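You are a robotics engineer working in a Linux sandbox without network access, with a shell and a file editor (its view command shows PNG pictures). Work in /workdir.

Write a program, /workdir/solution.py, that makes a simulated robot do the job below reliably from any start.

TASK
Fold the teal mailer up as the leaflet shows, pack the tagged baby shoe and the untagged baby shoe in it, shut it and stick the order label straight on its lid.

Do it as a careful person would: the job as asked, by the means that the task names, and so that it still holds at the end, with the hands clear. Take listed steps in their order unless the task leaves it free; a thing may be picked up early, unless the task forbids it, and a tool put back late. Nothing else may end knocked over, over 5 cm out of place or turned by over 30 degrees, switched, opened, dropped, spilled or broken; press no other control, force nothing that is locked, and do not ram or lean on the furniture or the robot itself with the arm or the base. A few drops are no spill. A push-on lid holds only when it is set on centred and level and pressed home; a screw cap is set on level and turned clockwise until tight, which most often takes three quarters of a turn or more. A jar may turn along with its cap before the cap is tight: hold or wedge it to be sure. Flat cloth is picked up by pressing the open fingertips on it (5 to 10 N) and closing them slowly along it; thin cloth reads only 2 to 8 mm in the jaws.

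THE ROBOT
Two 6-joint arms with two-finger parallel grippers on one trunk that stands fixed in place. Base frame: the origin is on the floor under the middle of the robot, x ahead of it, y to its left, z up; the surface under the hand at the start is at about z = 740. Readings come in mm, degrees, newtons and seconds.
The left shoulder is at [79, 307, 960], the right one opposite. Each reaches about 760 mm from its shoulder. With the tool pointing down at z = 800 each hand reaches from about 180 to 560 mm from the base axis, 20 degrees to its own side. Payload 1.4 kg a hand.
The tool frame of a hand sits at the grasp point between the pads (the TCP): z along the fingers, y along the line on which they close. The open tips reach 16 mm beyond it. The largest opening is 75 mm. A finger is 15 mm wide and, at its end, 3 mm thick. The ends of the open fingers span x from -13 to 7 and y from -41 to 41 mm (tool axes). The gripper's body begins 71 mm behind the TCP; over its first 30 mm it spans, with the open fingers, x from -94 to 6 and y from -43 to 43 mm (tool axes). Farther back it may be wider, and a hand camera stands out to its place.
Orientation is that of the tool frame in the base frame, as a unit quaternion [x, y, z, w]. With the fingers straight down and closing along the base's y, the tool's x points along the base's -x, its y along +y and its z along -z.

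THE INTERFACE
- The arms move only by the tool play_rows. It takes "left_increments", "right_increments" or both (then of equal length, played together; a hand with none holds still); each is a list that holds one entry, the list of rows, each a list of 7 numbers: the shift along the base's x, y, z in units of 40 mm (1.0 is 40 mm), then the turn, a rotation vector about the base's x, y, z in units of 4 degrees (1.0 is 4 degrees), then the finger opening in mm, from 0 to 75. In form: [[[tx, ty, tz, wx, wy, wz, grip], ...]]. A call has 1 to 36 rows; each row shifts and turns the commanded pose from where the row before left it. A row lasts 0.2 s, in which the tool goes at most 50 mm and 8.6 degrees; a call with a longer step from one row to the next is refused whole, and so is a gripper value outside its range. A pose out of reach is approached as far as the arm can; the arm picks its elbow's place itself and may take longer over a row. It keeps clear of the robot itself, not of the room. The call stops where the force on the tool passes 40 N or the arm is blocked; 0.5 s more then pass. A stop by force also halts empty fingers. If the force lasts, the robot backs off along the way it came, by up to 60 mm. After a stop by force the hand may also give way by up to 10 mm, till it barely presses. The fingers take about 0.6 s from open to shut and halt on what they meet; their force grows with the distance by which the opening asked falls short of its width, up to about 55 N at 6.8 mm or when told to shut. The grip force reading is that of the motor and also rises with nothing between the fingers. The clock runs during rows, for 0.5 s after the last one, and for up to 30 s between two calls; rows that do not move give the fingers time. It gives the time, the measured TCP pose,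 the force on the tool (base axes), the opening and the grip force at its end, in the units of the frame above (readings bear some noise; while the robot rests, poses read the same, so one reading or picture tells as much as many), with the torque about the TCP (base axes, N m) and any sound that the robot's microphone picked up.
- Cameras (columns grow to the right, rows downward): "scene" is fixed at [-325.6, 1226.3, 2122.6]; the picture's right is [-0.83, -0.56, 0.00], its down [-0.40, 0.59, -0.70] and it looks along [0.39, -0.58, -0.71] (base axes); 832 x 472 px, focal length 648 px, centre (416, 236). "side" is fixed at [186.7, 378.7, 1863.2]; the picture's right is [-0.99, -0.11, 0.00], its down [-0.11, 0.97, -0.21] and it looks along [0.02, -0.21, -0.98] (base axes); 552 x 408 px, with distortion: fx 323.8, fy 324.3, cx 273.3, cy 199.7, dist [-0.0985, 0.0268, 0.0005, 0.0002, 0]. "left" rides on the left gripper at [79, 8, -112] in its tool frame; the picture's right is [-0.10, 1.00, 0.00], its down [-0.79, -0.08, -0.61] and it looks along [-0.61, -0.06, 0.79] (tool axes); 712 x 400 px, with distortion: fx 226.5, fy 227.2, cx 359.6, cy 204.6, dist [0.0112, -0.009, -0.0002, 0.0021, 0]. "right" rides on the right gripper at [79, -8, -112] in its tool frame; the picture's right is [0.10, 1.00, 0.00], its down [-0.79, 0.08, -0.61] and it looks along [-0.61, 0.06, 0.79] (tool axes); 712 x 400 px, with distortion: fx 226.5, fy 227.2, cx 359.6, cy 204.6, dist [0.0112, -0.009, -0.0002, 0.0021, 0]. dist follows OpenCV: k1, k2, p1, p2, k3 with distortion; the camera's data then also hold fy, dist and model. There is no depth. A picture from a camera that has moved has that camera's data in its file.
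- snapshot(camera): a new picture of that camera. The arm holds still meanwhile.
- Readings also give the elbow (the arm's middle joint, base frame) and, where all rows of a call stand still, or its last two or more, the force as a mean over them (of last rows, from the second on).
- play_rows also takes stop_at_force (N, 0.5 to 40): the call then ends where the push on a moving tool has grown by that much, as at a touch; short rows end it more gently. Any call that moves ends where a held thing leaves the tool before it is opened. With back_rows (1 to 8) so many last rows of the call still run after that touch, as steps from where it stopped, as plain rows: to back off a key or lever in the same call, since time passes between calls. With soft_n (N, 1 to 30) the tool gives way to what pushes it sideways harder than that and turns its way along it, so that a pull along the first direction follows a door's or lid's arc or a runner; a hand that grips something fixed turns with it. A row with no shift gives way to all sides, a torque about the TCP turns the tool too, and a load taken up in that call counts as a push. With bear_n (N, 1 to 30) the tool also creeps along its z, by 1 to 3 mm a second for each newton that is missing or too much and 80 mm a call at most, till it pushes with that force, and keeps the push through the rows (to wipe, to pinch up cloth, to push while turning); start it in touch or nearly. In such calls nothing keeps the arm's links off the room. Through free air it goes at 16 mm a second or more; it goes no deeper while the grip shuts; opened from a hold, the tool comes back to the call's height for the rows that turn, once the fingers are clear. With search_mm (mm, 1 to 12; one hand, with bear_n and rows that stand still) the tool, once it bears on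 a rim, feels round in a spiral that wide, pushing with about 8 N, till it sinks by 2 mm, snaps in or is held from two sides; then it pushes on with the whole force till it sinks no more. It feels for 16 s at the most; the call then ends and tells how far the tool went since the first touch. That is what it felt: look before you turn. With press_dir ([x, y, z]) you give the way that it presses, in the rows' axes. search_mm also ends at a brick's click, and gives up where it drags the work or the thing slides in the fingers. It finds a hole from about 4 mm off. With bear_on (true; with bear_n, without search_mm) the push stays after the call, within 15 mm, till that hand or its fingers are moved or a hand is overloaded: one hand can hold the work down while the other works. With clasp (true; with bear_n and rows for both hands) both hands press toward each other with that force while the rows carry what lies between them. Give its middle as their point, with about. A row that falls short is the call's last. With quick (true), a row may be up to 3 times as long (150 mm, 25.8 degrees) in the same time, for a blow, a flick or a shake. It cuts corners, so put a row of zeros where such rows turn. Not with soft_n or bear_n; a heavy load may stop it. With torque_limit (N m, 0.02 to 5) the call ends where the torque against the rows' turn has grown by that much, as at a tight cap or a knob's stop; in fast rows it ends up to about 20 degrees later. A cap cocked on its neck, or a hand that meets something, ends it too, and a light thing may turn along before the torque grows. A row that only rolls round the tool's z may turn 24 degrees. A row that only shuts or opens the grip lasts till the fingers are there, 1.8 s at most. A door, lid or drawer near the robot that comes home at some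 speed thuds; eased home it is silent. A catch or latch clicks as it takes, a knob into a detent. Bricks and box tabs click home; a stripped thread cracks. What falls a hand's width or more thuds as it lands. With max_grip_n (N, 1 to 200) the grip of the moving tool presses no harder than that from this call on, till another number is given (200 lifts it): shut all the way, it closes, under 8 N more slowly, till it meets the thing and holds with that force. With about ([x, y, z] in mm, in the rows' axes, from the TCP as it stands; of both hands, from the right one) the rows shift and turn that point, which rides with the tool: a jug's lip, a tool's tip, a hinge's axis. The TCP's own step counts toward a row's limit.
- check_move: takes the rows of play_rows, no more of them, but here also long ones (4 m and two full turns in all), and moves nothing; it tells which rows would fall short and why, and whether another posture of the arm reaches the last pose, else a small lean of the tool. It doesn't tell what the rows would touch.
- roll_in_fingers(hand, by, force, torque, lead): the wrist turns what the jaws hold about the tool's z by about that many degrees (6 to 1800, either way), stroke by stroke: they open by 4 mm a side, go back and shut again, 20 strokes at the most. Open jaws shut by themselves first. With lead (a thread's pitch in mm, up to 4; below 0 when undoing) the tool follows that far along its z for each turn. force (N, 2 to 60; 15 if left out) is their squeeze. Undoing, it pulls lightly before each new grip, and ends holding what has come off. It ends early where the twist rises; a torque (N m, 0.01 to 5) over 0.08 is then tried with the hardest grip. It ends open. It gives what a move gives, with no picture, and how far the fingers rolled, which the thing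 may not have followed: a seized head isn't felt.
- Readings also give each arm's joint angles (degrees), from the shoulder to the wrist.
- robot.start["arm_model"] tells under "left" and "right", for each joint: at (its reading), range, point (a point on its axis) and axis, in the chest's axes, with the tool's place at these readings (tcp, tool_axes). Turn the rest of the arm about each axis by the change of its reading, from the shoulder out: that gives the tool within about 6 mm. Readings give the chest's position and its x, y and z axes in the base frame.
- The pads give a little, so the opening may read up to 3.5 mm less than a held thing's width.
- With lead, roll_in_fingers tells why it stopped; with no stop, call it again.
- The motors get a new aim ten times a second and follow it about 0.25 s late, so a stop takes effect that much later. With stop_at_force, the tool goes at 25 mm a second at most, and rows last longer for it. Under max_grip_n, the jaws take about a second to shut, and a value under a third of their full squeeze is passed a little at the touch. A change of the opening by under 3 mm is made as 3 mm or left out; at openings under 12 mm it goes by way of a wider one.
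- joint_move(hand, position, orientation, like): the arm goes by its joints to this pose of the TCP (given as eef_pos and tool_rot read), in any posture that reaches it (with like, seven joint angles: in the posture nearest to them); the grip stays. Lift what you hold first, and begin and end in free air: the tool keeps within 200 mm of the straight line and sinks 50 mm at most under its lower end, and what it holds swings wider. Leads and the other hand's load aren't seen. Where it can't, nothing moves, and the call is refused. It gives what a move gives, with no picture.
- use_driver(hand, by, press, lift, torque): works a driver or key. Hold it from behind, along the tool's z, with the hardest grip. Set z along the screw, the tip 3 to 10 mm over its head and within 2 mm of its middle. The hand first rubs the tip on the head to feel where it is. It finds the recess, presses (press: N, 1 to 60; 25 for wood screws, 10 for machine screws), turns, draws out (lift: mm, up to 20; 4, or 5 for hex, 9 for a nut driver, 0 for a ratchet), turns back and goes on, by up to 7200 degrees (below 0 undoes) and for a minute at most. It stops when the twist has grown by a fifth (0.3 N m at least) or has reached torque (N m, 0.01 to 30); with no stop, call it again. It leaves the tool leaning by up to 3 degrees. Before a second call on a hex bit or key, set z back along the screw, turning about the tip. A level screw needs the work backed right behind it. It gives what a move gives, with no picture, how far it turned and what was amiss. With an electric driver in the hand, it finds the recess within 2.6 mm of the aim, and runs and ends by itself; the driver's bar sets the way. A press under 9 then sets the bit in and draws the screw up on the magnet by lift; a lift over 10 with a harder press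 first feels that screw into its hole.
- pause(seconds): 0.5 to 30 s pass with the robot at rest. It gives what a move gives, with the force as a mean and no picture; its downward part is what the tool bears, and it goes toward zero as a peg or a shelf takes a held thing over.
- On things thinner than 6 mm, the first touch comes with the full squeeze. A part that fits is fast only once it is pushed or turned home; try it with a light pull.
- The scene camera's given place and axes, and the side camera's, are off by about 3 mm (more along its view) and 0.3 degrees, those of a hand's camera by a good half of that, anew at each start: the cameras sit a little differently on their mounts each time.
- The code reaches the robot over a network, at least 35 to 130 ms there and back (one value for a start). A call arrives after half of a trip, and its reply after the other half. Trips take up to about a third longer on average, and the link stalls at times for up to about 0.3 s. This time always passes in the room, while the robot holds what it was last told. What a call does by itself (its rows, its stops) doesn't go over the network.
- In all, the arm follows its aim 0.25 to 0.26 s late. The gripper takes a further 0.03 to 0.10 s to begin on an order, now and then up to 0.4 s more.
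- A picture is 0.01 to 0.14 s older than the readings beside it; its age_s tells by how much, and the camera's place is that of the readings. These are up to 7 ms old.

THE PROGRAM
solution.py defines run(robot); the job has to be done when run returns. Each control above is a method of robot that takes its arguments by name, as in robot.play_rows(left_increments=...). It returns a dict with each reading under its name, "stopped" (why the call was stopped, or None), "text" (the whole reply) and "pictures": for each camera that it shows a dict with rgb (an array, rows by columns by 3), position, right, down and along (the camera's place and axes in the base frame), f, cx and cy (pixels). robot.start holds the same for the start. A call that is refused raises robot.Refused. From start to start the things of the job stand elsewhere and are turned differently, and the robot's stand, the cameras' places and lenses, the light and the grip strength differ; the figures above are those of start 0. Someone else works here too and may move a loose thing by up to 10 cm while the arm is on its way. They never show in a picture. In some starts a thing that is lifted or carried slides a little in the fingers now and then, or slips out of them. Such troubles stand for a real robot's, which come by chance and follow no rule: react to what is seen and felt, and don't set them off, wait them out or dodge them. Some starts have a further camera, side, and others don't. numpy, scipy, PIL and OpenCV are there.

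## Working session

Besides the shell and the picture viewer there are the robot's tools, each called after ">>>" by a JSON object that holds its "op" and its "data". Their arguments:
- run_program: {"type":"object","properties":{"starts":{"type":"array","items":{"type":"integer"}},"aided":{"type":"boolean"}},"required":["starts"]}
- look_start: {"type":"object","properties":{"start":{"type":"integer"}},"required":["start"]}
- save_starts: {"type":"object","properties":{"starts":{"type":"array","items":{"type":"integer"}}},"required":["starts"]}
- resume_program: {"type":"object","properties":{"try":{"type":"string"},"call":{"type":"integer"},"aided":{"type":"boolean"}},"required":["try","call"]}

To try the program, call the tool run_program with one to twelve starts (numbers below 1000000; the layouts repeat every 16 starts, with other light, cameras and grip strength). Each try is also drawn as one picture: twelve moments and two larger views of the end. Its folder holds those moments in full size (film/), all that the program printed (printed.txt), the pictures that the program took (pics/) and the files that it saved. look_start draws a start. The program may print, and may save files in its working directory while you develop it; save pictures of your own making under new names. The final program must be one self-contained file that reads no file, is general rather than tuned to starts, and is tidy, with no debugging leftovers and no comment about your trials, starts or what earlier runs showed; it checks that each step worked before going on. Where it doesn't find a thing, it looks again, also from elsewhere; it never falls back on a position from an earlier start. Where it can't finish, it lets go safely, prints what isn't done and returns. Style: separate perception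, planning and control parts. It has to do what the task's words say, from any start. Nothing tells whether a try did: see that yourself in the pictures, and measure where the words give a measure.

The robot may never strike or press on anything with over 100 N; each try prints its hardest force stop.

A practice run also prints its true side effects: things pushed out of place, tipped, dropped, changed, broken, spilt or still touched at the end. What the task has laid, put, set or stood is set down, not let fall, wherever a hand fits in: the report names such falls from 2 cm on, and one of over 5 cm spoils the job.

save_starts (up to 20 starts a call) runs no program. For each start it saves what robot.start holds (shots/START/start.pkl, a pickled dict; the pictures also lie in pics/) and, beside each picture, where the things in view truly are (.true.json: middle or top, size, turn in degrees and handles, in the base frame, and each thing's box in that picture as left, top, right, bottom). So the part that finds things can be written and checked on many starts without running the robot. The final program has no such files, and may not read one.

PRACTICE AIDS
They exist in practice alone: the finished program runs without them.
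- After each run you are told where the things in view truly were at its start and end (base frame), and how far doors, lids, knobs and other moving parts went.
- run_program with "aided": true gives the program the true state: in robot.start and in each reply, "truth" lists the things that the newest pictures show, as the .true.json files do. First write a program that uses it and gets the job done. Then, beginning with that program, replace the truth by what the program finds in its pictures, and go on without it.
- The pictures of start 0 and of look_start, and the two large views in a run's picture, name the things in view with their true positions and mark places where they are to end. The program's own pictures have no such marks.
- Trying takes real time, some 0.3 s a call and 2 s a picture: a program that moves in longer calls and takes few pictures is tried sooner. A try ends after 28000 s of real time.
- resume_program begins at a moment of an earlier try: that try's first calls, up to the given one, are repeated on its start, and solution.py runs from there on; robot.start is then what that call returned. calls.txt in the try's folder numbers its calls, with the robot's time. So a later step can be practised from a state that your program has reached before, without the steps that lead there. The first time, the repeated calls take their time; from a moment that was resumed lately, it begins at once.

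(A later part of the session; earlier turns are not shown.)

```bash
cd /workdir && cat src/f_job.py
```

```text
# =============================================================================
# The job
# =============================================================================

def check(condition, trouble):
    if not condition:
        raise Failed(trouble)


class Job(Worker):
    """The steps. Each starts from what it sees and raises Failed unless it sees or feels that it worked."""

    TRIES = 5

    def __init__(self, robot):
        super().__init__(robot)
        self.sessions = []
        self.stance = self.lid_side = self.label_grip = None

    # ----- Getting to know the room and the arms -----

    def look_round(self, what, find, pictures=None):
        """Looks from more and more places until the thing is found."""
        pictures = pictures or [self.rig.snapshot(camera) for camera in ("scene", *HANDS)]
        found = find(pictures)
        for hand, way in viewpoints():
            if found is None:
                self.travel(hand, way)
                pictures.append(self.rig.snapshot(hand))
                found = find(pictures)
        check(found is not None, f"{what} is not in sight")
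        return found

    def find_mailer(self):
        pictures = [self.rig.develop(camera, self.rig.robot.start) for camera in ("scene", *HANDS)]
        for picture in pictures[1:]:
            calibrate_fingers(self.rig.models[picture.camera], [picture])
        self.mailer = Mailer(self.look_round("the mailer", find_blank, pictures))

    def calibrate(self, heights, count):
        """Learns the arms' errors from views of the blank; a first and a last view show whether it lay still."""
        first, second = HANDS
        self.rest(second)
        pictures = [self.rig.snapshot(second)]
        for hand in HANDS:
            self.rest(OTHER[hand])
            for way in calibration_ways(self.rig.models[hand], self.rig.develop(hand, self.rig.robot.start),
                                        self.mailer.frame, self.obstacles(), heights, count, self.rig[hand].aim):
                self.travel(hand, way)
                self.rig.grip(hand, 75, rows=1)
                pictures.append(self.rig.snapshot(hand))
        pictures.append(self.rig.snapshot(first))
        views = [(picture, *view) for picture in pictures if (view := view_of_blank(picture, self.mailer.frame))]
        check(views, "the blank's outline is not to be seen")
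        seen = views[-1][0].pose @ invert(views[-1][1])
        self.mailer = Mailer(planar(*seen[:2, 3], heading(seen)))
        check(all(sum(view[0].camera == hand for view in views) >= 3 for hand in HANDS), "too few views of the blank")
        models = copy.deepcopy(self.rig.models)
        frame, misfit = calibrate_arms(models, self.sessions + [(self.mailer.frame, views)])
        check(misfit < 4.0, "the views of the blank do not agree")
        self.sessions.append((frame, views))
        self.mailer = Mailer(frame)
        for hand, model in self.rig.models.items():
            own = [view[0] for view in views if view[0].camera == hand]
            model.adopt(models[hand].params)
            calibrate_fingers(model, own)
            self.rig.gains[hand] = np.median([picture.gain for picture in own], axis=0)

    def survey_room(self):
        pictures = []
        for hand in HANDS[::-1]:
            for way in (outward_way(hand), rest_way(hand)):
                self.travel(hand, way)
                pictures.append(self.rig.snapshot(hand))
        pictures.append(self.rig.snapshot("scene"))
        earlier = [view[0] for view in self.sessions[-1][1]]
        for picture in earlier:
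            picture.register(self.rig.models)
        outline, leaflet_foot = find_table(pictures + earlier)
        label = self.look_round("the label", lambda seen: find_feeder(seen, outline), pictures)
        self.room = Room(outline, leaflet_foot, label)
        self.find_loose_shoes(2, pictures)

    def find_loose_shoes(self, count, pictures=None):
        def find(seen):
            shoes = [shoe for shoe in find_shoes(seen, self.room.outline, 2) if not self.is_packed(shoe)]
            return shoes[:count] if len(shoes) >= count else None

        self.room.shoes = self.look_round("a shoe", find, pictures)

    def is_packed(self, shoe):
        inside = (np.abs(apply(invert(self.mailer.frame), shoe[:3, 3])[:2]) < (SIDE_X, WALL_Y)).all()
        return inside and self.mailer.folds["left inner"] > 60

    # ----- Bringing the mailer where the hands can work on it -----

    def choose_flat_stance(self):
        def effort(side):
            distance, angle = gap(self.mailer.frame, stances[side].frame)
            return stances[side].least + distance / 40 + angle / 8

        stances = {side: Stance(first_folds(side) + [BackWall(side)], self.mailer, FACING_AWAY + 90 * SIDE[side],
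                                self.room, self.rig.models) for side in HANDS}
        self.lid_side = min(HANDS, key=effort)
        self.stance = stances[self.lid_side]

    def choose_box_stance(self):
        ears = [Ear(hand, wall) for hand in HANDS for wall in ("front", "back")]
        self.stance = Stance(ears + outer_walls() + [Uprights("right")] + inner_walls(), self.mailer, FACING_AWAY,
                             self.room, self.rig.models)

    def choose_packing_stance(self):
        options = []
        for cost, grip in plan_label_grips(self.room.label, self.room, self.rig.models):
            stance = Stance([Lid(OTHER[grip.hand]), grip], self.mailer, FACING_AWAY, self.room, self.rig.models)
            options.append((cost + stance.least, grip, stance))
        _, self.label_grip, self.stance = min(options, key=lambda option: option[0])

    def take_stance(self, tolerance=40.0):
        """Moves the mailer, and any shoe in its way, until it lies about as well as planned."""
        for _ in range(8):
            if self.stance.cost(self.mailer.frame) < self.stance.least + tolerance:
                return self.clear_shoes(self.stance.room_needed())
            route = plan_route(self.mailer, self.stance.frame, self.room)
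            self.clear_shoes(np.vstack([self.stance.room_needed(), room_on_route(self.mailer, route)]))
            (self.carry if self.mailer.folds["front"] > 55 else self.slide)(route)
            tolerance = min(tolerance, 10.0) + 2
        raise Failed("the mailer will not go where the hands can work on it")

    def clear_shoes(self, needed):
        for index, shoe in enumerate(self.room.shoes):
            if Blocks([shoe_box(shoe)]).clearance(needed) < 12:
                spots = plan_parking(shoe, self.room.shoe_boxes(without=shoe), needed, self.room, self.rig.models)
                grip = self.pick_shoe(index, spots)
                self.put_shoe(grip, spots[grip.hand])
                self.room.shoes.insert(index, spots[grip.hand])

    def slide(self, route):
        stroke = plan_stroke(route, self.room, self.rig.models)
        for hand in HANDS:
            self.travel(hand, stroke.way(hand, 0).lifted(70))
        if self.look(*HANDS) > 25:
            return
        self.rig.move([(100, {hand: [stroke.way(hand, 0).lifted(20)] for hand in HANDS}),
                       (50, {hand: stroke.landing(hand) for hand in HANDS}),
                       (90, {hand: stroke.sliding(hand) for hand in HANDS})])
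        for _ in range(2):
            behind = {hand: (stroke.spot(hand, 1) - apply(self.rig[hand].tool, TIP)) * (1, 1, 0) for hand in HANDS}
            if max(map(np.linalg.norm, behind.values())) > 7:
                self.rig.move([(50, {hand: [stroke.further(hand, self.rig[hand].goal, behind[hand])] for hand in HANDS})])
        reached = stroke.reached({hand: apply(self.rig[hand].tool, TIP) for hand in HANDS})
        ends = {hand: Way(self.rig[hand].tool, 0) for hand in HANDS}
        self.rig.move([(100, {hand: [Way(way.tool, 0, -4 * Z), way, way.lifted(15), way.lifted(90)]
                              for hand, way in ends.items()})])
        self.mailer = self.mailer.moved_to(reached)
        self.look(*HANDS)

    def carry(self, route):
        """Draws the mailer along by its front wall."""
        hand, astride = plan_carry(self.mailer, route, self.room, self.rig.models)
        self.rest(OTHER[hand])
        self.approach(hand, astride.lifted(65))
        self.work(hand, (80, astride))
        self.pinch(hand, "the front wall")
        self.go(hand, (100, *[astride.opened(0).on(frame) for frame in along([self.mailer.frame] + route[1:], 50)]))
        self.mailer = self.mailer.moved_to(route[-1])
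        self.rig.settle(hand, within=3, tries=1)
        self.rig.grip(hand, astride.opening)
        self.work(hand, (120, astride.lifted(90)))
        self.look(hand)

    def pinch(self, hand, what):
        check(0.6 < self.rig.grip(hand, 0, max_grip_n=200) < 5, f"{what} is not between the fingers")

    # ----- Folding -----

    def lift_edge(self, flap, top):
        hand, overhangs = flap.hand, self.room.support(apply(self.mailer.frame, flap.edge)) < 3
        self.work(flap.holder.hand, (60, flap.holder.braced(3 * flap.inward)))
        landing = flap.landing(overhangs)
        self.work(hand, (120, landing[0].lifted(20)), (60, landing[0].lifted(4)), (30, *landing),
                  (20, *flap.catching(overhangs)))
        radius = np.clip(flap.polar(self.in_mailer(hand))[0], flap.length - 6, flap.length + 6)
        self.work(hand, (50, *flap.lifting(radius, top)))
        held = flap.polar(self.in_mailer(hand))[0] > radius - 7
        self.work(hand, (100, *flap.leaving(radius, top)))
        self.work(flap.holder.hand, (60, flap.holder.braced(0 * Z)))
        return held

    def fold_flap(self, number):
        flap = first_folds(self.lid_side)[number]
        hand, name = flap.hand, flap.name
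        self.take_stance()
        self.approach(hand, flap.hover, flap.holder, {name: (-3, 105)})
        for _ in range(3):
            if self.mailer.folds[name] < 16:
                self.expect({name: 29 if self.lift_edge(flap, 60) else 5})
                self.work(hand, (120, flap.hover))
                self.look(hand, doubtful={name: (-3, 50)})
        start = min(self.mailer.folds[name], 80)
        check(start >= 16, "the edge slips off the finger")
        behind = flap.behind(start)[0]
        self.work(hand, (120, behind.lifted(40)), (70, behind), (45, *flap.sweeping(start)),
                  (100, *flap.returning()))
        self.expect({name: flap.rest})
        self.look(hand, doubtful={name: (-3, 105)})
        check(self.mailer.folds[name] > flap.rest - 14, "it has sprung back")

    def fold_back_wall(self):
        move = BackWall(self.lid_side)
        self.take_stance()

        def astride():
            return move.way(self.mailer.folds["back"], self.mailer.folds["lid"], 0, 32)

        self.approach(move.hand, astride().lifted(70), move.holder, {"back": (0, 80), "lid": (-80, 0)})
        self.rig.settle(move.hand)
        self.work(move.hand, (80, astride()))
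        self.pinch(move.hand, "the wing")
        self.work(move.hand, (60, *move.folding(self.mailer.folds["back"])), (80, *move.returning()))
        self.rig.grip(move.hand, 40)
        self.work(move.hand, (100, move.returning()[-1].opened(40).lifted(70)))
        self.expect(move.RESULT)
        self.look(move.hand, doubtful={"back": (0, 90), "lid": (-90, 0)})
        check(self.mailer.folds["back"] > 52, "it has sprung back")

    def fold_ear(self, hand, wall):
        ear = Ear(hand, wall)
        self.take_stance()

        def astride():
            return ear.astride(self.mailer.folds[wall], self.mailer.folds[ear.name])

        self.approach(hand, astride()[0].lifted(60), ear.holder)
        opened, shut = astride()
        self.work(hand, (80, opened), (40, shut))
        self.pinch(hand, "the ear")
        self.work(hand, (100, *ear.twisting(self.mailer.folds[ear.name]), *ear.returning()))
        self.rig.grip(hand, 36, rows=2)
        self.work(hand, (120, ear.returning()[-1].opened(36).lifted(60)))
        self.expect({ear.name: 77})
        self.look(hand, doubtful={ear.name: (-15, 95)})
        check(self.mailer.folds[ear.name] > 62, "it has sprung back")

    def raise_outer_wall(self, number):
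        wall = outer_walls()[number]
        hand = wall.hand
        self.take_stance()
        self.approach(hand, wall.hover, wall.holder)
        if self.mailer.folds[f"{hand} inner"] < 10:
            check(self.lift_edge(wall, 72), "the edge slips off the finger")
            self.expect({f"{hand} inner": 15})
        self.work(hand, (100, *wall.reaching()), (50, *wall.gathering(), wall.pinch(25, 31)))
        self.pinch(hand, "the inner wall")
        self.work(hand, (65, *wall.raising()))
        self.rig.grip(hand, 30, rows=2)
        self.work(hand, (120, wall.raising()[-1].opened(30).lifted(60)))
        self.expect(wall.result)
        self.look(hand, doubtful={wall.name: (0, 60)})
        check(self.mailer.folds[wall.name] > 22, "it has sprung back")

    def hold_walls_upright(self, hand):
        move = Uprights(hand)
        self.travel(move.helper, move.on_ear(30).lifted(80).on(self.mailer.frame))
        self.approach(hand, move.pinch(90, 45))
        self.work(hand, (100, move.pinch(opening=45)))
        self.pinch(hand, "the front wall")
        self.work(hand, (40, move.pinch(), move.pinch(force=7)))
        self.expect({"front": 90})
        self.look(move.helper, doubtful={"back": (50, 90)})
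        lean = 93 - self.mailer.folds["back"]
        self.work(move.helper, (120, move.on_ear(lean).lifted(15)))
        self.rig.settle(move.helper)
        self.work(move.helper, (30, *move.drawing(max(lean, 18))))
        self.work(move.helper, (40, *move.bearing(self.in_mailer(move.helper))))
        self.expect({"back": 91})
        self.work(hand, (120, move.pinch(), *[move.pinch(opening=20)] * 2, move.pinch(110, 20)))

    def lock_side(self, number):
        wall = inner_walls()[number]
        hand, clicks = wall.hand, self.rig.clicks
        self.take_stance()
        if wall.holder is None:
            self.hold_walls_upright(hand)
        self.approach(hand, wall.hover, wall.holder)
        self.work(hand, (150, *wall.reaching()), (50, *wall.raising(self.mailer.folds[f"{hand} top"])),
                  (40, *wall.rolling()))
        for squeeze, force in ((7, 18), (4, 26), (25, 26)):
            if self.rig.clicks < clicks + 2:
                self.work(hand, (30, *[wall.clamp()] * 4), max_grip_n=200)
                self.rig.grip(hand, 0, rows=2, max_grip_n=squeeze)
                self.work(hand, (30, wall.clamp(6), wall.clamp(force)))
        self.work(hand, (100, wall.astride(13, 6), *[wall.astride(13, 18)] * 2, wall.astride(85, 18)), max_grip_n=200)
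        if self.rig.clicks < clicks + 2:
            self.expect({f"{hand} outer": 46, f"{hand} top": 42, f"{hand} inner": 48})
            raise Failed("the tabs did not click into their slots")
        self.expect(wall.result)

    # ----- Packing -----

    def pick_shoe(self, index, spots):
        """Takes a shoe up; gives the grip."""
        for _ in range(4):
            shoe = self.room.shoes[index]
            obstacles = Blocks([TRUNK] + self.room.fixtures() + self.room.shoe_boxes(without=shoe) + self.mailer.boxes())
            grip = plan_shoe_grip(shoe, spots, obstacles, self.rig.models)
            self.rest(OTHER[grip.hand])
            self.travel(grip.hand, grip.take(shoe).lifted(80))
            others = [other for other in self.room.shoes if other is not shoe]
            seen = find_shoe_near(self.rig.snapshot(grip.hand), shoe, others)
            if seen is None or self.is_packed(seen):
                self.find_loose_shoes(len(self.room.shoes))
                continue
            self.room.shoes[index] = seen
            if np.dot(gap(seen, shoe), (1, 1)) > 25:
                continue
            self.go(grip.hand, (100, grip.take(seen).lifted(45)), (70, grip.take(seen)))
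            self.rig.grip(grip.hand, 0, rows=6, max_grip_n=18)
            self.go(grip.hand, (80, grip.take(seen).opened(0).lifted(35)))
            if self.holds_shoe(grip.hand):
                del self.room.shoes[index]
                return grip
            self.rig.grip(grip.hand, grip.OPENING, max_grip_n=200)
        raise Failed("the shoe will not be picked up")

    def holds_shoe(self, hand):
        return 15 < self.rig[hand].width < 60

    def put_shoe(self, grip, spot, height=35.0):
        hand, put = grip.hand, grip.put(spot)
        self.travel(hand, put.lifted(height), grip.load())
        self.rig.settle(hand)
        if self.holds_shoe(hand):
            self.go(hand, (70, put.lifted(10)), (40, put))
        if not self.holds_shoe(hand):
            self.find_loose_shoes(len(self.room.shoes) + 1)
            raise Failed("the shoe has slipped out")
        opening = self.rig[hand].width + 8
        self.rig.grip(hand, opening, max_grip_n=200)
        self.go(hand, (90, put.opened(opening).lifted(height + 25)))

    def pack_shoe(self, y):
        self.take_stance()
        index = int(np.argmin([gap(shoe, self.mailer.frame)[0] for shoe in self.room.shoes]))
        grip = self.pick_shoe(index, box_spots(self.mailer, y))
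        self.travel(grip.hand, grip.put(box_spots(self.mailer, y)[grip.hand]).lifted(80), grip.load())
        self.look(grip.hand)
        self.put_shoe(grip, box_spots(self.mailer, y)[grip.hand], 80)
        if not shoe_lies_at(self.rig.snapshot(grip.hand), self.mailer.frame @ shift(y=y)):
            self.find_loose_shoes(len(self.room.shoes) + 1)
            raise Failed("the shoe is not in the box")

    # ----- Shutting and labelling -----

    def shut_lid(self):
        lid = Lid(OTHER[self.label_grip.hand])
        hand, helper = lid.hand, lid.helper
        self.take_stance()
        self.approach(helper, lid.pinch(85, 30), doubtful={"lid": (-80, 60)})
        self.rig.settle(helper, within=2)
        self.work(helper, (60, lid.pinch(opening=30)))
        self.pinch(helper, "the front wall")
        self.work(helper, (40, lid.pinch(force=4)))
        ajar = max(75.0, 180 - self.mailer.folds["back"] - self.mailer.folds["lid"])
        self.approach(hand, lid.push(ajar, share=0, off=14, aside=100))
        self.work(hand, (100, lid.push(ajar, share=0, off=14)), (70, *lid.raising(ajar)))
        self.work(helper, (100, lid.pinch(), *[lid.pinch(opening=14)] * 2, *lid.unpinching()))
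        self.work(hand, (50, *lid.lowering()))
        self.expect({"lid": 42})
        self.look(helper, doubtful={"lid": (20, 60)})
        self.work(helper, (100, lid.guide(46, 91, 36, off=25)))
        self.rig.move([(30, {who: [way.on(self.mailer.frame) for way in ways] for who, ways in lid.tucking().items()})])
        self.work(hand, (30, *lid.closing()))
        self.expect(lid.RESULT)
        height = apply(self.in_mailer(hand), TIP)[2]
        self.work(hand, (30, lid.push(0, share=0), lid.push(0, share=0, off=15)), (100, lid.push(0, share=0, off=60)))
        self.look(*HANDS, doubtful={"lid": (-20, 93)})
        check(height < BOX_HEIGHT + 7 and self.mailer.folds["lid"] > 74, "the lid does not go down")

    def pick_label(self):
        grip = self.label_grip
        hand = grip.hand
        for _ in range(3):
            expected = self.room.label
            self.travel(hand, grip.hover().on(expected))
            self.rig.settle(hand, within=1)
            seen = find_label([self.rig.snapshot(hand)], expected)
            self.room.label = seen if seen is not None else self.look_round(
                "the label", lambda pictures: find_feeder(pictures, self.room.outline))
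            if seen is not None and np.dot(gap(seen, expected), (1, 1)) < 20:
                break
        else:
            raise Failed("the label is not where it seemed to be")
        self.go(hand, (50, grip.pinch()), frame=self.room.label)
        self.rig.settle(hand, within=1)
        self.rig.grip(hand, 0, rows=4, max_grip_n=200)
        self.go(hand, (50, *grip.peeling()), frame=self.room.label)
        check(self.label_in_hand() is not None, "the label is not between the fingers")

    def label_in_hand(self):
        """The label's frame in the tool's frame, or None."""
        tool = self.rig[self.label_grip.hand].tool
        seen = find_label([self.rig.snapshot(self.label_grip.hand)], tool @ self.label_grip.label_in_tool(), 12.0)
        return None if seen is None else invert(tool) @ seen

    def stick_label(self):
        grip = self.label_grip
        hand, lid = grip.hand, Lid(OTHER[grip.hand])
        x, y = LABEL_ON_LID
        steady = lid.press(x + SIDE[hand] * (LABEL_WIDTH / 2 + 22), y - 6, 6)
        self.approach(lid.hand, steady.hover)
        self.bear_down(steady)
        laying = [way.on(LABEL_PLACE) for way in grip.laying()]
        self.travel(hand, laying[0].lifted(25).on(self.mailer.frame), grip.load())
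        self.rig.settle(hand, within=1)
        self.look(*HANDS)
        self.work(hand, (30, *laying))
        press = lid.press(x, y + 15, 12)
        self.work(lid.hand, (50, steady.landing[0], steady.landing[0].lifted(8), press.landing[0].lifted(8),
                             *press.landing))
        frame = self.mailer.frame @ LABEL_PLACE
        self.go(hand, (40, *grip.unsticking()), (20, grip.withdrawing()[0]), (50, grip.withdrawing()[1]), frame=frame)

    def smooth_label(self):
        """Dabs the label down all over, which also presses the lid home, and looks at both."""
        lid = Lid(OTHER[self.label_grip.hand])
        self.rest(lid.helper)
        self.approach(lid.hand, lid.press(*LABEL_ON_LID, 0).hover, doubtful={"lid": (60, 93)})
        for dx, dy in ((0, 33), (-18, 5), (18, 5), (0, -10), (-17, -32), (17, -32)):
            dab = lid.press(LABEL_ON_LID[0] + dx, LABEL_ON_LID[1] + dy, 8)
            self.work(lid.hand, (80, dab.landing[0].lifted(10 + 120 * cosd(min(90, self.mailer.folds["lid"])))),
                      (40, *dab.landing, dab.landing[0].lifted(10)))
        self.work(lid.hand, (100, dab.hover.lifted(30)))
        self.expect(lid.RESULT)
        self.look(lid.hand, doubtful={"lid": (60, 93)})
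        check(self.mailer.folds["lid"] > 85, "the lid has come up again")
        check(find_label([self.rig.snapshot(lid.hand)], self.mailer.frame @ LABEL_PLACE) is not None,
              "the label is not on the lid")

    def withdraw(self):
        for hand in HANDS:
            self.rest(hand)

    STEPS = (
        ("find the mailer", find_mailer),
        ("calibrate the arms", calibrate, (150, 205), 5),
        ("survey the table", survey_room),
        ("choose a place for the blank", choose_flat_stance),
        ("lay the blank ready", take_stance, 10.0),
        ("calibrate the arms again", calibrate, (70, 130), 6),
        ("fold the front wall", fold_flap, 0),
        ("fold the first lid wing", fold_flap, 1),
        ("fold the second lid wing", fold_flap, 2),
        ("fold the tuck flap", fold_flap, 3),
        ("fold the back wall", fold_back_wall),
        ("choose a place for the sides", choose_box_stance),
        ("turn the mailer", take_stance, 10.0),
        ("fold the right front ear", fold_ear, "right", "front"),
        ("fold the right back ear", fold_ear, "right", "back"),
        ("fold the left front ear", fold_ear, "left", "front"),
        ("fold the left back ear", fold_ear, "left", "back"),
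        ("raise the right outer wall", raise_outer_wall, 0),
        ("raise the left outer wall", raise_outer_wall, 1),
        ("lock the right side", lock_side, 0),
        ("lock the left side", lock_side, 1),
        ("choose a place for packing", choose_packing_stance),
        ("set the box ready", take_stance, 10.0),
        ("pack the first shoe", pack_shoe, 23.0),
        ("pack the second shoe", pack_shoe, -25.0),
        ("shut the lid", shut_lid),
        ("take the label", pick_label),
        ("stick the label on", stick_label),
        ("press the label and the lid down", smooth_label),
        ("withdraw the hands", withdraw))

    def persist(self, name, step, *arguments):
        """Tries a step several times, letting go in between; tells whether it was done."""
        for _ in range(self.TRIES):
            try:
                step(self, *arguments)
                return True
            except (Failed, self.rig.robot.Refused) as trouble:
                print(f"Trouble trying to {name}: {trouble}.")
                self.let_go()
        return False


def run(robot):
    job = Job(robot)
    for number, step in enumerate(Job.STEPS):
        if not job.persist(*step):
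            print("Not done:", "; ".join(name for name, *_ in Job.STEPS[number:]) + ".")
            return
    print("The mailer is folded, packed, shut and labelled.")
```

```bash
cd /workdir && cat src/c_perception.py
```

```text
# =============================================================================
# Perception: pictures and colours
# =============================================================================

TEAL = np.array([75.0, 150.0, 157.0], np.float32)
_CORNERS = np.vstack([np.eye(3), -np.eye(3), unit(list(itertools.product((-1, 1), repeat=3)))])


class Picture:
    """A picture with its camera's lens and pose, and what is known of its pixels."""

    def __init__(self, camera, data, arms):
        self.camera, self.arms = camera, arms
        self.rgb = np.asarray(data["rgb"])
        self.height, self.width = self.rgb.shape[:2]
        self.focal = np.array([data["f"], data.get("fy", data["f"])], float)
        self.centre = np.array([data["cx"], data["cy"]], float)
        self.distortion = np.array(data.get("dist", np.zeros(5)), float)
        axes = np.array([data["right"], data["down"], data["along"]], float).T
        self.pose = pose(Rotation.from_matrix(axes).as_matrix(), data["position"])
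        self.gain = np.ones(3, np.float32)
        self.hidden = np.zeros(self.rgb.shape[:2], bool)

    def project(self, points, camera=None):
        """Pixels of points; those behind the camera or far off its axis come out far outside."""
        local = apply(invert(self.pose if camera is None else camera), points)
        depth = np.maximum(local[..., 2], 1e-3)
        x, y = local[..., 0] / depth, local[..., 1] / depth
        k1, k2, p1, p2, k3 = self.distortion
        r2 = np.minimum(x * x + y * y, 3.6)
        radial = 1 + r2 * (k1 + r2 * (k2 + r2 * k3))
        xc, yc = np.clip(x, -2, 2), np.clip(y, -2, 2)
        u = x * radial + 2 * p1 * xc * yc + p2 * (r2 + 2 * xc * xc)
        v = y * radial + p1 * (r2 + 2 * yc * yc) + 2 * p2 * xc * yc
        return np.clip(np.stack([u, v], -1) * self.focal + self.centre, -2e4, 2e4)

    def inside(self, pixels, border=4):
        return ((pixels >= border) & (pixels <= np.array([self.width, self.height]) - 1 - border)).all(-1)

    def shows(self, pixels):
        """Which pixels lie in the picture and off the robot's arms."""
        u, v = np.moveaxis(np.clip(pixels, 0, (self.width - 1, self.height - 1)).round().astype(int), -1, 0)
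        return self.inside(pixels) & ~self.hidden[v, u]

    def silhouette(self, polygons, shrink=1):
        """Mask of flat polygons in space, cut off just before the camera."""
        mask = np.zeros((self.height // shrink, self.width // shrink), np.uint8)
        points = np.vstack(polygons)
        cuts = np.cumsum([len(polygon) for polygon in polygons[:-1]], dtype=int)
        depths = np.split((points - self.pose[:3, 3]) @ self.pose[:3, 2] - 15, cuts)
        for polygon, pixels, depth in zip(polygons, np.split(self.project(points), cuts), depths):
            if depth.max() <= 0:
                continue
            if depth.min() < 0:
                after, beyond = np.roll(polygon, -1, axis=0), np.roll(depth, -1)
                crossing = polygon + (after - polygon) * (depth / (depth - beyond + 1e-9))[:, None]
                pixels = self.project(np.stack([polygon, crossing], 1)[np.c_[depth >= 0, depth * beyond < 0]])
            cv2.fillPoly(mask, [(((pixels + 0.5) / shrink - 0.5) * 8).round().astype(np.int32)], 1, shift=3)
        return mask

    def register(self, models):
        """Takes a hand camera's pose from its arm's model, and marks the pixels that the arms hide."""
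        if self.camera in HANDS:
            self.pose = models[self.camera].camera(self.arms[self.camera][0])
        mask = np.zeros(self.hidden.shape, np.uint8)
        for hand, (posture, opening) in self.arms.items():
            spheres = models[hand].spheres(posture[0], opening)
            parts = [*FINGERS, PALM, MOTOR]
            if hand != self.camera:
                parts += [STALK, WRIST_JOINTS, LOWER_LINK, UPPER_LINK]
            for part in parts:
                points = (spheres[part, None, :3] + (spheres[part, None, 3:] + 2) * _CORNERS).reshape(-1, 3)
                points = points[(points - self.pose[:3, 3]) @ self.pose[:3, 2] > 15]
                if len(points):
                    cv2.fillConvexPoly(mask, cv2.convexHull(self.project(points).astype(np.int32)), 1)
        self.hidden = mask > 0

    def colours(self):
        """Brightness, and how much redder and bluer than green each pixel is."""
        rgb = cv2.GaussianBlur(self.rgb.astype(np.float32), (0, 0), 0.6) * self.gain
        light = rgb.mean(2)
        return light, (rgb[..., 0] - rgb[..., 1]) / (light + 8), (rgb[..., 2] - rgb[..., 1]) / (light + 8)


def white_balance(picture):
    """Gains that give the mailer its known colour, or None if the picture shows too little of it."""
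    rgb = picture.rgb.astype(np.float32)
    teal = (np.minimum(rgb[..., 1], rgb[..., 2]) > 1.55 * rgb[..., 0]) & (rgb[..., 1] > 50)
    teal = cv2.erode(teal.astype(np.uint8), np.ones((7, 7), np.uint8)) > 0
    return TEAL / np.median(rgb[teal], axis=0) if teal.sum() > 300 else None


def ramp(values, none, full):
    return np.clip((values - none) / (full - none), 0, 1)


def is_teal(light, red, blue):
    return ramp(red, -0.2, -0.35)


def is_wood(light, red, blue):
    return ramp(blue, -0.09, -0.16) * ramp(blue, -0.6, -0.45) * ramp(red, -0.02, 0.04)


def is_white(light, red, blue):
    return ramp(light, 85, 125) * ramp(np.hypot(red, blue), 0.19, 0.12)


def is_pink(light, red, blue):
    return ramp(red, 0.08, 0.2) * ramp(blue, -0.08, 0.0) * ramp(light, 30, 50)


def mailer_evidence(*colours):
    return 1.3 * is_teal(*colours) - 0.7 * is_wood(*colours) - 0.3


def shoe_evidence(*colours):
    return 0.6 + 0.4 * is_pink(*colours) - 1.6 * np.maximum(is_wood(*colours), is_teal(*colours))


def feeder_evidence(light, red, blue):
    return is_white(light, red, blue) - ramp(light, 115, 90) * ramp(blue, -0.05, 0.05) * ramp(red, -0.3, -0.2)


def sample(image, pixels):
    """Bilinear values of an image on a two-dimensional array of pixels."""
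    pixels = pixels.astype(np.float32)
    return cv2.remap(image, pixels[..., 0], pixels[..., 1], cv2.INTER_LINEAR, borderMode=cv2.BORDER_REPLICATE)


# =============================================================================
# Perception: finding shapes on a plane
# =============================================================================

TABLE_AREA = (100.0, 900.0, -700.0, 800.0)


class Chart:
    """Evidence from several pictures, mapped on a part of a frame's xy plane; nought where nothing is seen."""

    def __init__(self, pictures, evidence, frame, area, cell):
        self.frame, self.cell, self.origin = frame, cell, np.array(area[::2], float)
        self.xy = np.stack(np.meshgrid(np.arange(*area[:2], cell), np.arange(*area[2:], cell)), -1)
        points = apply(frame, np.dstack([self.xy, 0 * self.xy[..., 0]]))
        total, weights = np.zeros((2, *self.xy.shape[:2]), np.float32)
        for picture in pictures:
            pixels = picture.project(points)
            sight = picture.pose[:3, 3] - points
            sharpness = picture.focal[0] * np.abs(sight @ frame[:3, 2]) / (sight**2).sum(-1)
            weight = picture.shows(pixels) * sharpness
            total += weight * sample(evidence(*picture.colours()), pixels)
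            weights += weight
        self.values, self.seen = total / (weights + 1e-3), weights > 0

    def match(self, parts, yaws, allowed=None):
        """Best place of a pattern of (polygon, weight) parts, later ones on top: its frame and its score up to 1."""
        reach = int(max(np.linalg.norm(polygon, axis=1).max() for polygon, _ in parts) / self.cell) + 1
        best = (-np.inf, None)
        for yaw in yaws:
            kernel = np.zeros((2 * reach + 1,) * 2, np.float32)
            for polygon, weight in parts:
                corners = polygon @ spin(Z * yaw)[:2, :2].T / self.cell + reach
                cv2.fillPoly(kernel, [(corners * 8).round().astype(np.int32)], weight, shift=3)
            scores = cv2.filter2D(self.values, -1, kernel / np.abs(kernel).sum(), borderType=cv2.BORDER_CONSTANT)
            if allowed is not None:
                scores[~allowed] = -1
            at = np.unravel_index(scores.argmax(), scores.shape)
            if scores[at] > best[0]:
                best = (scores[at], self.frame @ shift(*self.xy[at]) @ turn(Z, yaw))
        return best[1], best[0]

    def within(self, polygon):
        mask = np.zeros(self.values.shape, np.uint8)
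        cv2.fillPoly(mask, [((polygon - self.origin) / self.cell).round().astype(np.int32)], 1)
        return mask > 0


def find_blank(pictures):
    chart = Chart(pictures, mailer_evidence, planar(0, 0, 0), TABLE_AREA, 8.0)
    frame, score = chart.match([(BLANK_OUTLINE, 1)], range(0, 360, 5))
    return frame if score > 0.3 else None


def find_table(pictures):
    """The table's outline, and how far ahead the leaflet's foot stands."""
    wood, white = (Chart(pictures, kind, planar(0, 0, 0), TABLE_AREA, 4.0) for kind in (is_wood, is_white))
    bare = cv2.morphologyEx((wood.values > 0.5).astype(np.uint8), cv2.MORPH_OPEN, np.ones((7, 7), np.uint8))
    contours = sorted(cv2.findContours(bare, cv2.RETR_EXTERNAL, cv2.CHAIN_APPROX_SIMPLE)[0], key=cv2.contourArea)
    if not contours:
        raise Failed("the table is not in sight")
    large = [c for c in contours if cv2.contourArea(c) > 0.15 * cv2.contourArea(contours[-1])]
    outline = (cv2.convexHull(np.vstack(large))[:, 0] * wood.cell + wood.origin).astype(np.float32)
    board = cv2.erode((white.values > 0.5).astype(np.uint8), np.ones((25, 3), np.uint8)) > 0
    board &= white.within(outline) & (white.xy[..., 0] > outline[:, 0].min() + 380)
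    return outline, (white.xy[board][:, 0].min() if board.any() else outline[:, 0].max()) - 10.0


SHOE_PATTERN = [(rectangle(-68, 68, -33, 33), -0.6), (rectangle(-52, 52, -19, 19), 1)]


def find_shoes(pictures, outline, count, cell=4.0, area=TABLE_AREA):
    """Frames of up to so many shoes within an outline, x along each."""
    plane = shift(z=TABLE_Z + SHOE_HEIGHT / 2)
    chart, pink = (Chart(pictures, kind, plane, area, cell) for kind in (shoe_evidence, is_pink))
    allowed = chart.within(outline) & (cv2.blur(pink.values, (int(70 / cell),) * 2) > 0.025)
    shoes = []
    while len(shoes) < count and allowed.any():
        frame, score = chart.match(SHOE_PATTERN, np.arange(0, 180, 1.5 * cell), allowed)
        if score < 0.3:
            break
        shoes.append(shift(z=-SHOE_HEIGHT / 2) @ frame)
        allowed &= ~chart.within(apply(frame, raised(rectangle(-90, 90, -34, 34)))[:, :2])
    return shoes


def find_shoe_near(picture, expected, others):
    """The shoe nearest to its expected frame, other known shoes aside, headed like that frame; or None."""
    area = np.repeat(expected[:2, 3], 2) + (-190, 190, -190, 190)
    shoes = [shoe for shoe in find_shoes([picture], rectangle(*area), 2, 2.5, area)
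             if all(gap(shoe, other)[0] > min(35, gap(shoe, expected)[0]) for other in others)]
    if not shoes:
        return None
    shoe = min(shoes, key=lambda shoe: gap(shoe, expected)[0])
    return shoe @ turn(Z, 180 * (gap(shoe, expected)[1] > 90))


def shoe_lies_at(picture, spot):
    chart = Chart([picture], shoe_evidence, spot @ shift(z=SHOE_HEIGHT * 0.7), (-50, 50, -16, 16), 2.0)
    return (chart.values > 0).sum() > 0.35 * chart.seen.sum()


LABEL_SHAPE = rectangle(-LABEL_WIDTH / 2, LABEL_WIDTH / 2, -LABEL_LENGTH / 2, LABEL_LENGTH / 2)
LABEL_PATTERN = [(LABEL_SHAPE + 4 * np.sign(LABEL_SHAPE), -1), (LABEL_SHAPE, 1),
                 (LABEL_SHAPE - 4 * np.sign(LABEL_SHAPE), 0)]


def find_feeder(pictures, outline):
    """Frame of the label that the feeder offers to the robot, or None."""
    chart = Chart(pictures, feeder_evidence, shift(z=TABLE_Z + FEEDER_HEIGHT), TABLE_AREA, 4.0)
    chart.values[~chart.within(outline) & (chart.values < 0)] = 0
    frame, score = chart.match([(FEEDER_TOP, -1), (LABEL_SHAPE, 2)], range(-165, -14, 3), chart.within(outline))
    return frame if score > 0.45 else None


def find_label(pictures, guess, reach=20.0, turned=12):
    """Frame of the label near a guess and in its plane, or None."""
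    area = np.array([-1, 1, -1, 1]) * (reach + 60)
    chart = Chart(pictures, lambda *colours: 2 * is_white(*colours) - 1, guess, area, 1.0)
    frame, score = chart.match(LABEL_PATTERN, range(-turned, turned + 1), np.abs(chart.xy).max(-1) <= reach)
    return frame if score > 0.4 else None


# =============================================================================
# Perception: fitting outlines
# =============================================================================

def outline_samples(polygon, spacing=4.0):
    """Points along a counter-clockwise polygon, with their outward normals."""
    points, normals = [], []
    for a, b in zip(polygon, np.roll(polygon, -1, axis=0)):
        length = np.linalg.norm(b - a)
        if length >= 6:
            along = (b - a) / length
            for distance in np.linspace(2.5, length - 2.5, max(1, int(length / spacing))):
                points.append([*(a + along * distance), 0])
                normals.append([along[1], -along[0], 0])
    return np.array(points), np.array(normals)


def edge_normals(picture, camera, points, normals, tangents):
    """Pixels of edge points, and the unit image normals that point out of the shape."""
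    pixels = picture.project(points, camera)
    along = picture.project(points + tangents, camera) - pixels
    across = np.c_[along[:, 1], -along[:, 0]] / (np.linalg.norm(along, axis=1, keepdims=True) + 1e-9)
    outward = ((picture.project(points + normals, camera) - pixels) * across).sum(1)
    return pixels, across * np.sign(outward)[:, None]


def tealness(picture):
    light, red, blue = picture.colours()
    return (blue / 2 - red) * (light + 8)


def profiles(image, pixels, normals, span):
    """Values along the normals, half a pixel apart, to three pixels beyond the span."""
    offsets = np.arange(-span - 3, span + 3.01, 0.5)
    points = pixels[:, None] + normals[:, None] * offsets[None, :, None]
    return sample(image, points) if len(points) else np.zeros((0, len(offsets)))


def strongest(change, pixels, normals, least):
    """Pixels where a change along the normals peaks, and whether it is large enough."""
    best = np.clip(change.argmax(1), 1, change.shape[1] - 2)
    before, peak, after = (change[np.arange(len(best)), best + k] for k in (-1, 0, 1))
    fraction = np.clip(0.5 * (before - after) / (before - 2 * peak + after - 1e-6), -1, 1)
    offset = 0.5 * (best + fraction - (change.shape[1] - 1) / 2)
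    return pixels + normals * offset[:, None], (peak > least) & (before > 0) & (after > 0)


def find_edges(image, pixels, normals, span, contrast=8.0):
    """Searches along the normals for a fall from clearly positive to clearly negative values."""
    values = profiles(image, pixels, normals, span)
    fall = (values[:, 4:-8] - values[:, 8:-4]) * ((values[:, :-12] > contrast) & (values[:, 12:] < -contrast))
    return strongest(fall, pixels, normals, 0.7 * contrast)


def find_steps(shade, pixels, normals, span):
    """Searches along the normals for a step in shade, up or down."""
    values = profiles(shade, pixels, normals, span)
    return strongest(np.abs(values[:, 4:-8] - values[:, 8:-4]), pixels, normals, 0.12)


def robust_steps(residuals, start, scale, damping, rounds=4):
    """Gauss-Newton with Cauchy weights and a pull toward nought; gives the solution and its residuals."""
    x = np.array(start, float)
    for _ in range(rounds):
        r = residuals(x)
        jacobian = np.array([(residuals(x + 1e-3 * e) - r) / 1e-3 for e in np.eye(len(x))]).T
        weight = 1 / (1 + (r / scale) ** 2)
        x = x - np.linalg.solve(jacobian.T @ (jacobian * weight[:, None]) + np.diag(damping),
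                                jacobian.T @ (weight * r) + damping * x)
    return x, residuals(x)


def fit_blank(picture, blank, spans=(25, 16, 10, 6, 4, 3, 3)):
    """Pose of the camera over the flat blank and the outline points that it sees, or None."""
    image, camera = tealness(picture), invert(blank) @ picture.pose
    points, normals = outline_samples(BLANK_OUTLINE)
    tangents = np.cross(Z, normals)
    for span in spans:
        points[:, 2] = np.where(((camera[:3, 3] - points) * normals).sum(1) > 0, CARD / 2, CARD)
        pixels, across = edge_normals(picture, camera, points, normals, tangents)
        edges, found = find_edges(image, pixels, across, span)
        found &= picture.shows(edges)
        if found.sum() < 40:
            return None

        def moved(x):
            return pose(spin(x[:3]) @ camera[:3, :3], camera[:3, 3] + x[3:])

        step, errors = robust_steps(
            lambda x: ((picture.project(points[found], moved(x)) - edges[found]) * across[found]).sum(1),
            np.zeros(6), span / 5, np.array([0.03] * 3 + [0.003] * 3))
        camera = moved(step)
    good = np.abs(errors) < 1.0
    return (camera, points[found][good]) if good.sum() >= 60 and good.mean() > 0.75 else None


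def view_of_blank(picture, blank):
    """The same, found afresh in the picture if the blank is not where it is expected."""
    view = fit_blank(picture, blank)
    if view is None:
        blank = find_blank([picture])
        view = None if blank is None else fit_blank(picture, blank)
    return view


FINGERTIPS = np.array([[5.5, -39.7, 16.0], [5.5, 39.7, 16.0]])


def fingertip_pixels(picture, mount):
    """Pixels of the two open fingertips in a hand camera's picture."""
    image = picture.rgb.max(2).astype(np.float32)
    tips = []
    for u, v in np.round(picture.project(FINGERTIPS, mount)).astype(int):
        patch = cv2.resize(image[v - 14:v + 22, u - 18:u + 18], None, fx=4, fy=4, interpolation=cv2.INTER_CUBIC)
        level = (np.percentile(patch[-40:], 15) + np.median(patch[:24])) / 2
        labels = cv2.connectedComponents((patch < level).astype(np.uint8))[1]
        rows, columns = np.nonzero(labels == np.bincount(labels[-8:].ravel(), minlength=2)[1:].argmax() + 1)
        near = (rows >= rows.min(initial=999) + 6) & (rows < rows.min(initial=999) + 22)
        if len(rows) < 100 or not near.any():
            return None
        tips.append([u - 18.5 + (columns[near].mean() + 0.5) / 4, v - 14.5 + rows.min() / 4])
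    return np.array(tips)


def calibrate_fingers(model, pictures):
    """Finds where the camera sits relative to the fingertips."""
    tips = [found for found in (fingertip_pixels(p, model.mount) for p in pictures) if found is not None]
    if tips:
        model.finger_shift = least_squares(
            lambda x: np.r_[(pictures[0].project(FINGERTIPS, shift(*x) @ model.mount)
                             - np.median(tips, axis=0)).ravel() / 0.3, x / 2.5], np.zeros(3)).x


def calibrate_arms(models, sessions):
    """Fits both arm models to sessions, each a guess of the blank's frame and views (picture, camera, points).

    Gives the frame in the last session and the mean error of its worst view, in pixels."""
    seen = [(index, picture, points[::len(points) // 16], picture.project(points[::len(points) // 16], camera))
            for index, (_, views) in enumerate(sessions) for picture, camera, points in views]
    size = 2 * len(ArmModel.PRIOR)

    def frames(x):
        return [blank @ shift(*change[:2]) @ turn(Z, change[2])
                for (blank, _), change in zip(sessions, x[size:].reshape(-1, 3))]

    def errors(x):
        for hand, change in zip(HANDS, x[:size].reshape(2, -1)):
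            models[hand].adopt(ArmModel.PRIOR + change)
        blanks = frames(x)
        return [picture.project(apply(blanks[index], points),
                                models[picture.camera].camera(picture.arms[picture.camera][0])) - pixels
                for index, picture, points, pixels in seen]

    damping = 4 / np.r_[ArmModel.SPREAD, ArmModel.SPREAD, np.tile((30, 30, 4), len(sessions))] ** 2
    x = np.zeros(len(damping))
    for scale in (100.0, 8.0, 2.0):
        x = robust_steps(lambda x: np.concatenate(errors(x), axis=None), x, scale, damping, rounds=2)[0]
    misfits = [np.linalg.norm(error, axis=1).mean() for error in errors(x)]
    return frames(x)[-1], max(misfits[-len(sessions[-1][1]):])


# =============================================================================
# Perception: following the mailer as it is folded
# =============================================================================

def _panel_map():
    """The flat blank in cells of one millimetre, each with its panel's number."""
    cells = np.full((2 * MAP_REACH, 2 * MAP_REACH), 255, np.uint8)
    for index, panel in enumerate(PANELS.values()):
        cv2.fillPoly(cells, [((panel[3] + MAP_REACH) * 8).round().astype(np.int32)], index, shift=3)
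    return cells


def panel_at(points):
    u, v = np.moveaxis(np.clip(points[..., :2] + MAP_REACH + 0.5, 0, 2 * MAP_REACH - 1).astype(int), -1, 0)
    return PANEL_MAP[v, u]


MAP_REACH = 300
PANEL_MAP = _panel_map()
_RIMS = [outline_samples(panel[3], 6.0) for panel in PANELS.values()]
RIM_PANEL = np.concatenate([np.full(len(points), index) for index, (points, _) in enumerate(_RIMS)])
RIM_POINTS, RIM_NORMALS = (np.vstack(part) for part in zip(*_RIMS))
RIM_NEIGHBOUR = panel_at(RIM_POINTS + 3 * RIM_NORMALS)


def in_plain_sight(frames, eye, points):
    """Which points no panel hides from an eye."""
    local = (np.vstack([eye, points]) - frames[:, None, :3, 3]) @ frames[:, :3, :3] - CARD / 2 * Z
    eyes, local = local[:, :1], local[:, 1:]
    behind = (eyes[..., 2] * local[..., 2] < 0) & (np.abs(local[..., 2]) > 1.5)
    crossing = eyes + (local - eyes) * (eyes[..., 2:] / (eyes[..., 2:] - local[..., 2:] + 1e-9))
    return ~(behind & (panel_at(crossing) == np.arange(len(frames))[:, None])).any(0)


class MailerView:
    """One picture, prepared for comparing it with models of the mailer."""

    SHRINK, DIRECTIONS, EDGE_WORTH = 3, 6, 5.0

    def __init__(self, picture):
        self.picture = picture
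        colours = picture.colours()
        teal = is_teal(*colours).astype(np.float32)
        self.tealness = tealness(picture)
        self.shade = np.log(colours[0] + 8)
        self.area = self.shrunk(mailer_evidence(*colours) * ~picture.hidden) * self.SHRINK**2
        self.teal = float((teal * ~picture.hidden).sum())
        features = cv2.GaussianBlur(np.dstack([self.shade * 16, teal * 6]), (0, 0), 1.2)
        du, dv = (cv2.Sobel(features, cv2.CV_32F, *order, scale=1 / 8) for order in ((1, 0), (0, 1)))
        near_teal = cv2.dilate(teal, np.ones((5, 5), np.uint8))
        self.edges = []
        for angle in np.arange(self.DIRECTIONS) * 180 / self.DIRECTIONS:
            across, along = (np.abs(du * cosd(a) + dv * sind(a)).max(2) for a in (angle, angle + 90))
            strength = cv2.dilate(ramp(across - along, 0.1, 0.7) * near_teal, np.ones((5, 5), np.uint8))
            self.edges.append(cv2.blur(strength, (5, 5)))
        self.edges = np.array(self.edges)

    def shrunk(self, image):
        rows, columns = (size // self.SHRINK for size in image.shape)
        return cv2.resize(image[:rows * self.SHRINK, :columns * self.SHRINK].astype(np.float32), (columns, rows),
                          interpolation=cv2.INTER_AREA)

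    def rims(self, frames):
        """The rim points that should show as edges: number, place on the panel, pixel, normal and scale."""
        eye = self.picture.pose[:3, 3]
        rotations, origins = frames[RIM_PANEL, :3, :3], frames[RIM_PANEL, :3, 3]
        local = RIM_POINTS + CARD * Z * (((eye - origins) * rotations[:, :, 2]).sum(1) > 0)[:, None]
        points, normals, tangents = (np.einsum("nij,nj->ni", rotations, v)
                                     for v in (local, RIM_NORMALS, np.cross(Z, RIM_NORMALS)))
        points += origins
        pixels, across = edge_normals(self.picture, None, points, normals, tangents)
        neighbours = frames[np.minimum(RIM_NEIGHBOUR, len(frames) - 1), :3, 2]
        smooth = (RIM_NEIGHBOUR < len(frames)) & ((neighbours * rotations[:, :, 2]).sum(1) > cosd(25))
        shown = np.flatnonzero(~smooth & self.picture.shows(pixels))
        shown = shown[in_plain_sight(frames, eye, points[shown])]
        scale = np.linalg.norm(self.picture.project(points[shown] + tangents[shown]) - pixels[shown], axis=1)
        return shown, local[shown], pixels[shown], across[shown], scale

    def covered(self, polygons):
        """Teal that a model covers, less what it covers wrongly, in pixels."""
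        return self.area[self.picture.silhouette(polygons, self.SHRINK) > 0].sum()

    def edge_support(self, frames):
        _, _, pixels, across, scale = self.rims(frames)
        direction = np.round(np.arctan2(across[:, 1], across[:, 0]) / np.pi * self.DIRECTIONS).astype(int)
        u, v = pixels.round().astype(int).T
        return self.EDGE_WORTH * 6.0 * np.minimum(scale, 2.5) @ (self.edges[direction % self.DIRECTIONS, v, u] - 0.35)

    def match_edges(self, mailer, span):
        """Rim points that have an edge near them: panel, place on it, the edge's pixel and its normal."""
        shown, local, pixels, across, _ = self.rims(mailer.frames())
        inner = sample(self.picture.silhouette(mailer.polygons()), (pixels + 3.5 * across)[None])[0] > 0
        edges, found = find_edges(self.tealness, pixels, across, span)
        steps, stepped = find_steps(self.shade, pixels, across, span)
        edges = np.where(inner[:, None], steps, edges)
        found = np.where(inner, stepped, found) & self.picture.shows(edges)
        return RIM_PANEL[shown[found]], local[found], edges[found], across[found]


class MailerTracker:
    """Fits the mailer's model to pictures: first by search, then by least squares on its edges."""

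    def __init__(self, pictures):
        self.views = [MailerView(picture) for picture in pictures]
        self.teal = sum(view.teal for view in self.views) + 1.0

    def overlap(self, mailer):
        polygons = mailer.polygons()
        return sum(view.covered(polygons) for view in self.views) / self.teal

    def score(self, mailer):
        frames = mailer.frames()
        return self.overlap(mailer) + sum(view.edge_support(frames) for view in self.views) / self.teal

    def search_place(self, mailer, step, score):
        best = score(mailer)
        while step >= 2:
            moves = [m for s in (step, -step) for m in (shift(x=s), shift(y=s), turn(Z, s / 2.5))]
            trials = [mailer.moved_to(mailer.frame @ move) for move in moves]
            scores = [score(trial) for trial in trials]
            if max(scores) > best:
                best, mailer = max(scores), trials[int(np.argmax(scores))]
            else:
                step /= 2
        return mailer

    def search_fold(self, mailer, name, low, high, expected):
        angles = np.r_[np.arange(low, high + 0.1, 3.0), expected]
        scores = [self.score(mailer.with_folds({name: angle})) - 4e-3 * min(1.0, abs(angle - expected) / 30)
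                  for angle in angles]
        return mailer.with_folds({name: angles[np.argmax(scores)]})

    def refine(self, mailer, spreads):
        """Also gives how many rim points agree with the fit."""
        damping = 3.0 / np.array([4.0, 4.0, 2.0, *spreads.values()]) ** 2

        def model(x):
            folds = {name: mailer.folds[name] + change for name, change in zip(spreads, x[3:])}
            return Mailer(mailer.frame @ shift(*x[:2]) @ turn(Z, x[2]), mailer.folds | folds)

        def residuals(x):
            frames = model(x).frames()
            return np.concatenate([
                ((view.picture.project(np.einsum("nij,nj->ni", frames[panel, :3, :3], local) + frames[panel, :3, 3])
                  - edges) * across).sum(1) for view, (panel, local, edges, across) in zip(self.views, seen)])

        x = np.zeros(len(damping))
        for span in (8, 5, 4):
            seen = [view.match_edges(model(x), span) for view in self.views]
            x, errors = robust_steps(residuals, x, span / 4, damping, rounds=2)
        return model(x), int((np.abs(errors) < 1.5).sum())

    def search(self, mailer, doubtful, expected):
        for _ in range(2):
            for name, (low, high) in doubtful.items():
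                mailer = self.search_fold(mailer, name, low, high, expected[name])
            mailer = self.search_place(mailer, 4.0, self.score)
        return mailer

    def fit(self, mailer, doubtful):
        """The mailer as the pictures show it; doubtful gives the range of each fold that may be far off."""
        starts = [mailer, self.search_place(mailer, 8.0, self.overlap)]
        distance, angle = gap(starts[0].frame, starts[1].frame)
        found = [self.search(start, doubtful, mailer.folds) for start in starts[:1 + (distance + 2 * angle > 5)]]
        best = max(found, key=lambda trial: self.score(trial) - 3e-4 * gap(trial.frame, mailer.frame)[0])
        spreads = {name: 4.0 if name in doubtful else 1.5 for name, angle in best.folds.items()
                   if name in doubtful or abs(angle) > 3}
        return self.refine(best, spreads)

    def explains(self, mailer, agreeing):
        return agreeing >= 25 and self.overlap(mailer) > 0.7

    def find_again(self, mailer):
        """Looks for a mailer that has been moved."""
        trials = [mailer.moved_to(shift(x, y) @ mailer.frame @ turn(Z, yaw))
                  for x, y, yaw in itertools.product(range(-120, 121, 40), range(-120, 121, 40), (-20, 0, 20))]
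        trials.sort(key=self.overlap, reverse=True)
        return max((self.search_place(trial, 16.0, self.overlap) for trial in trials[:3]), key=self.score)
```

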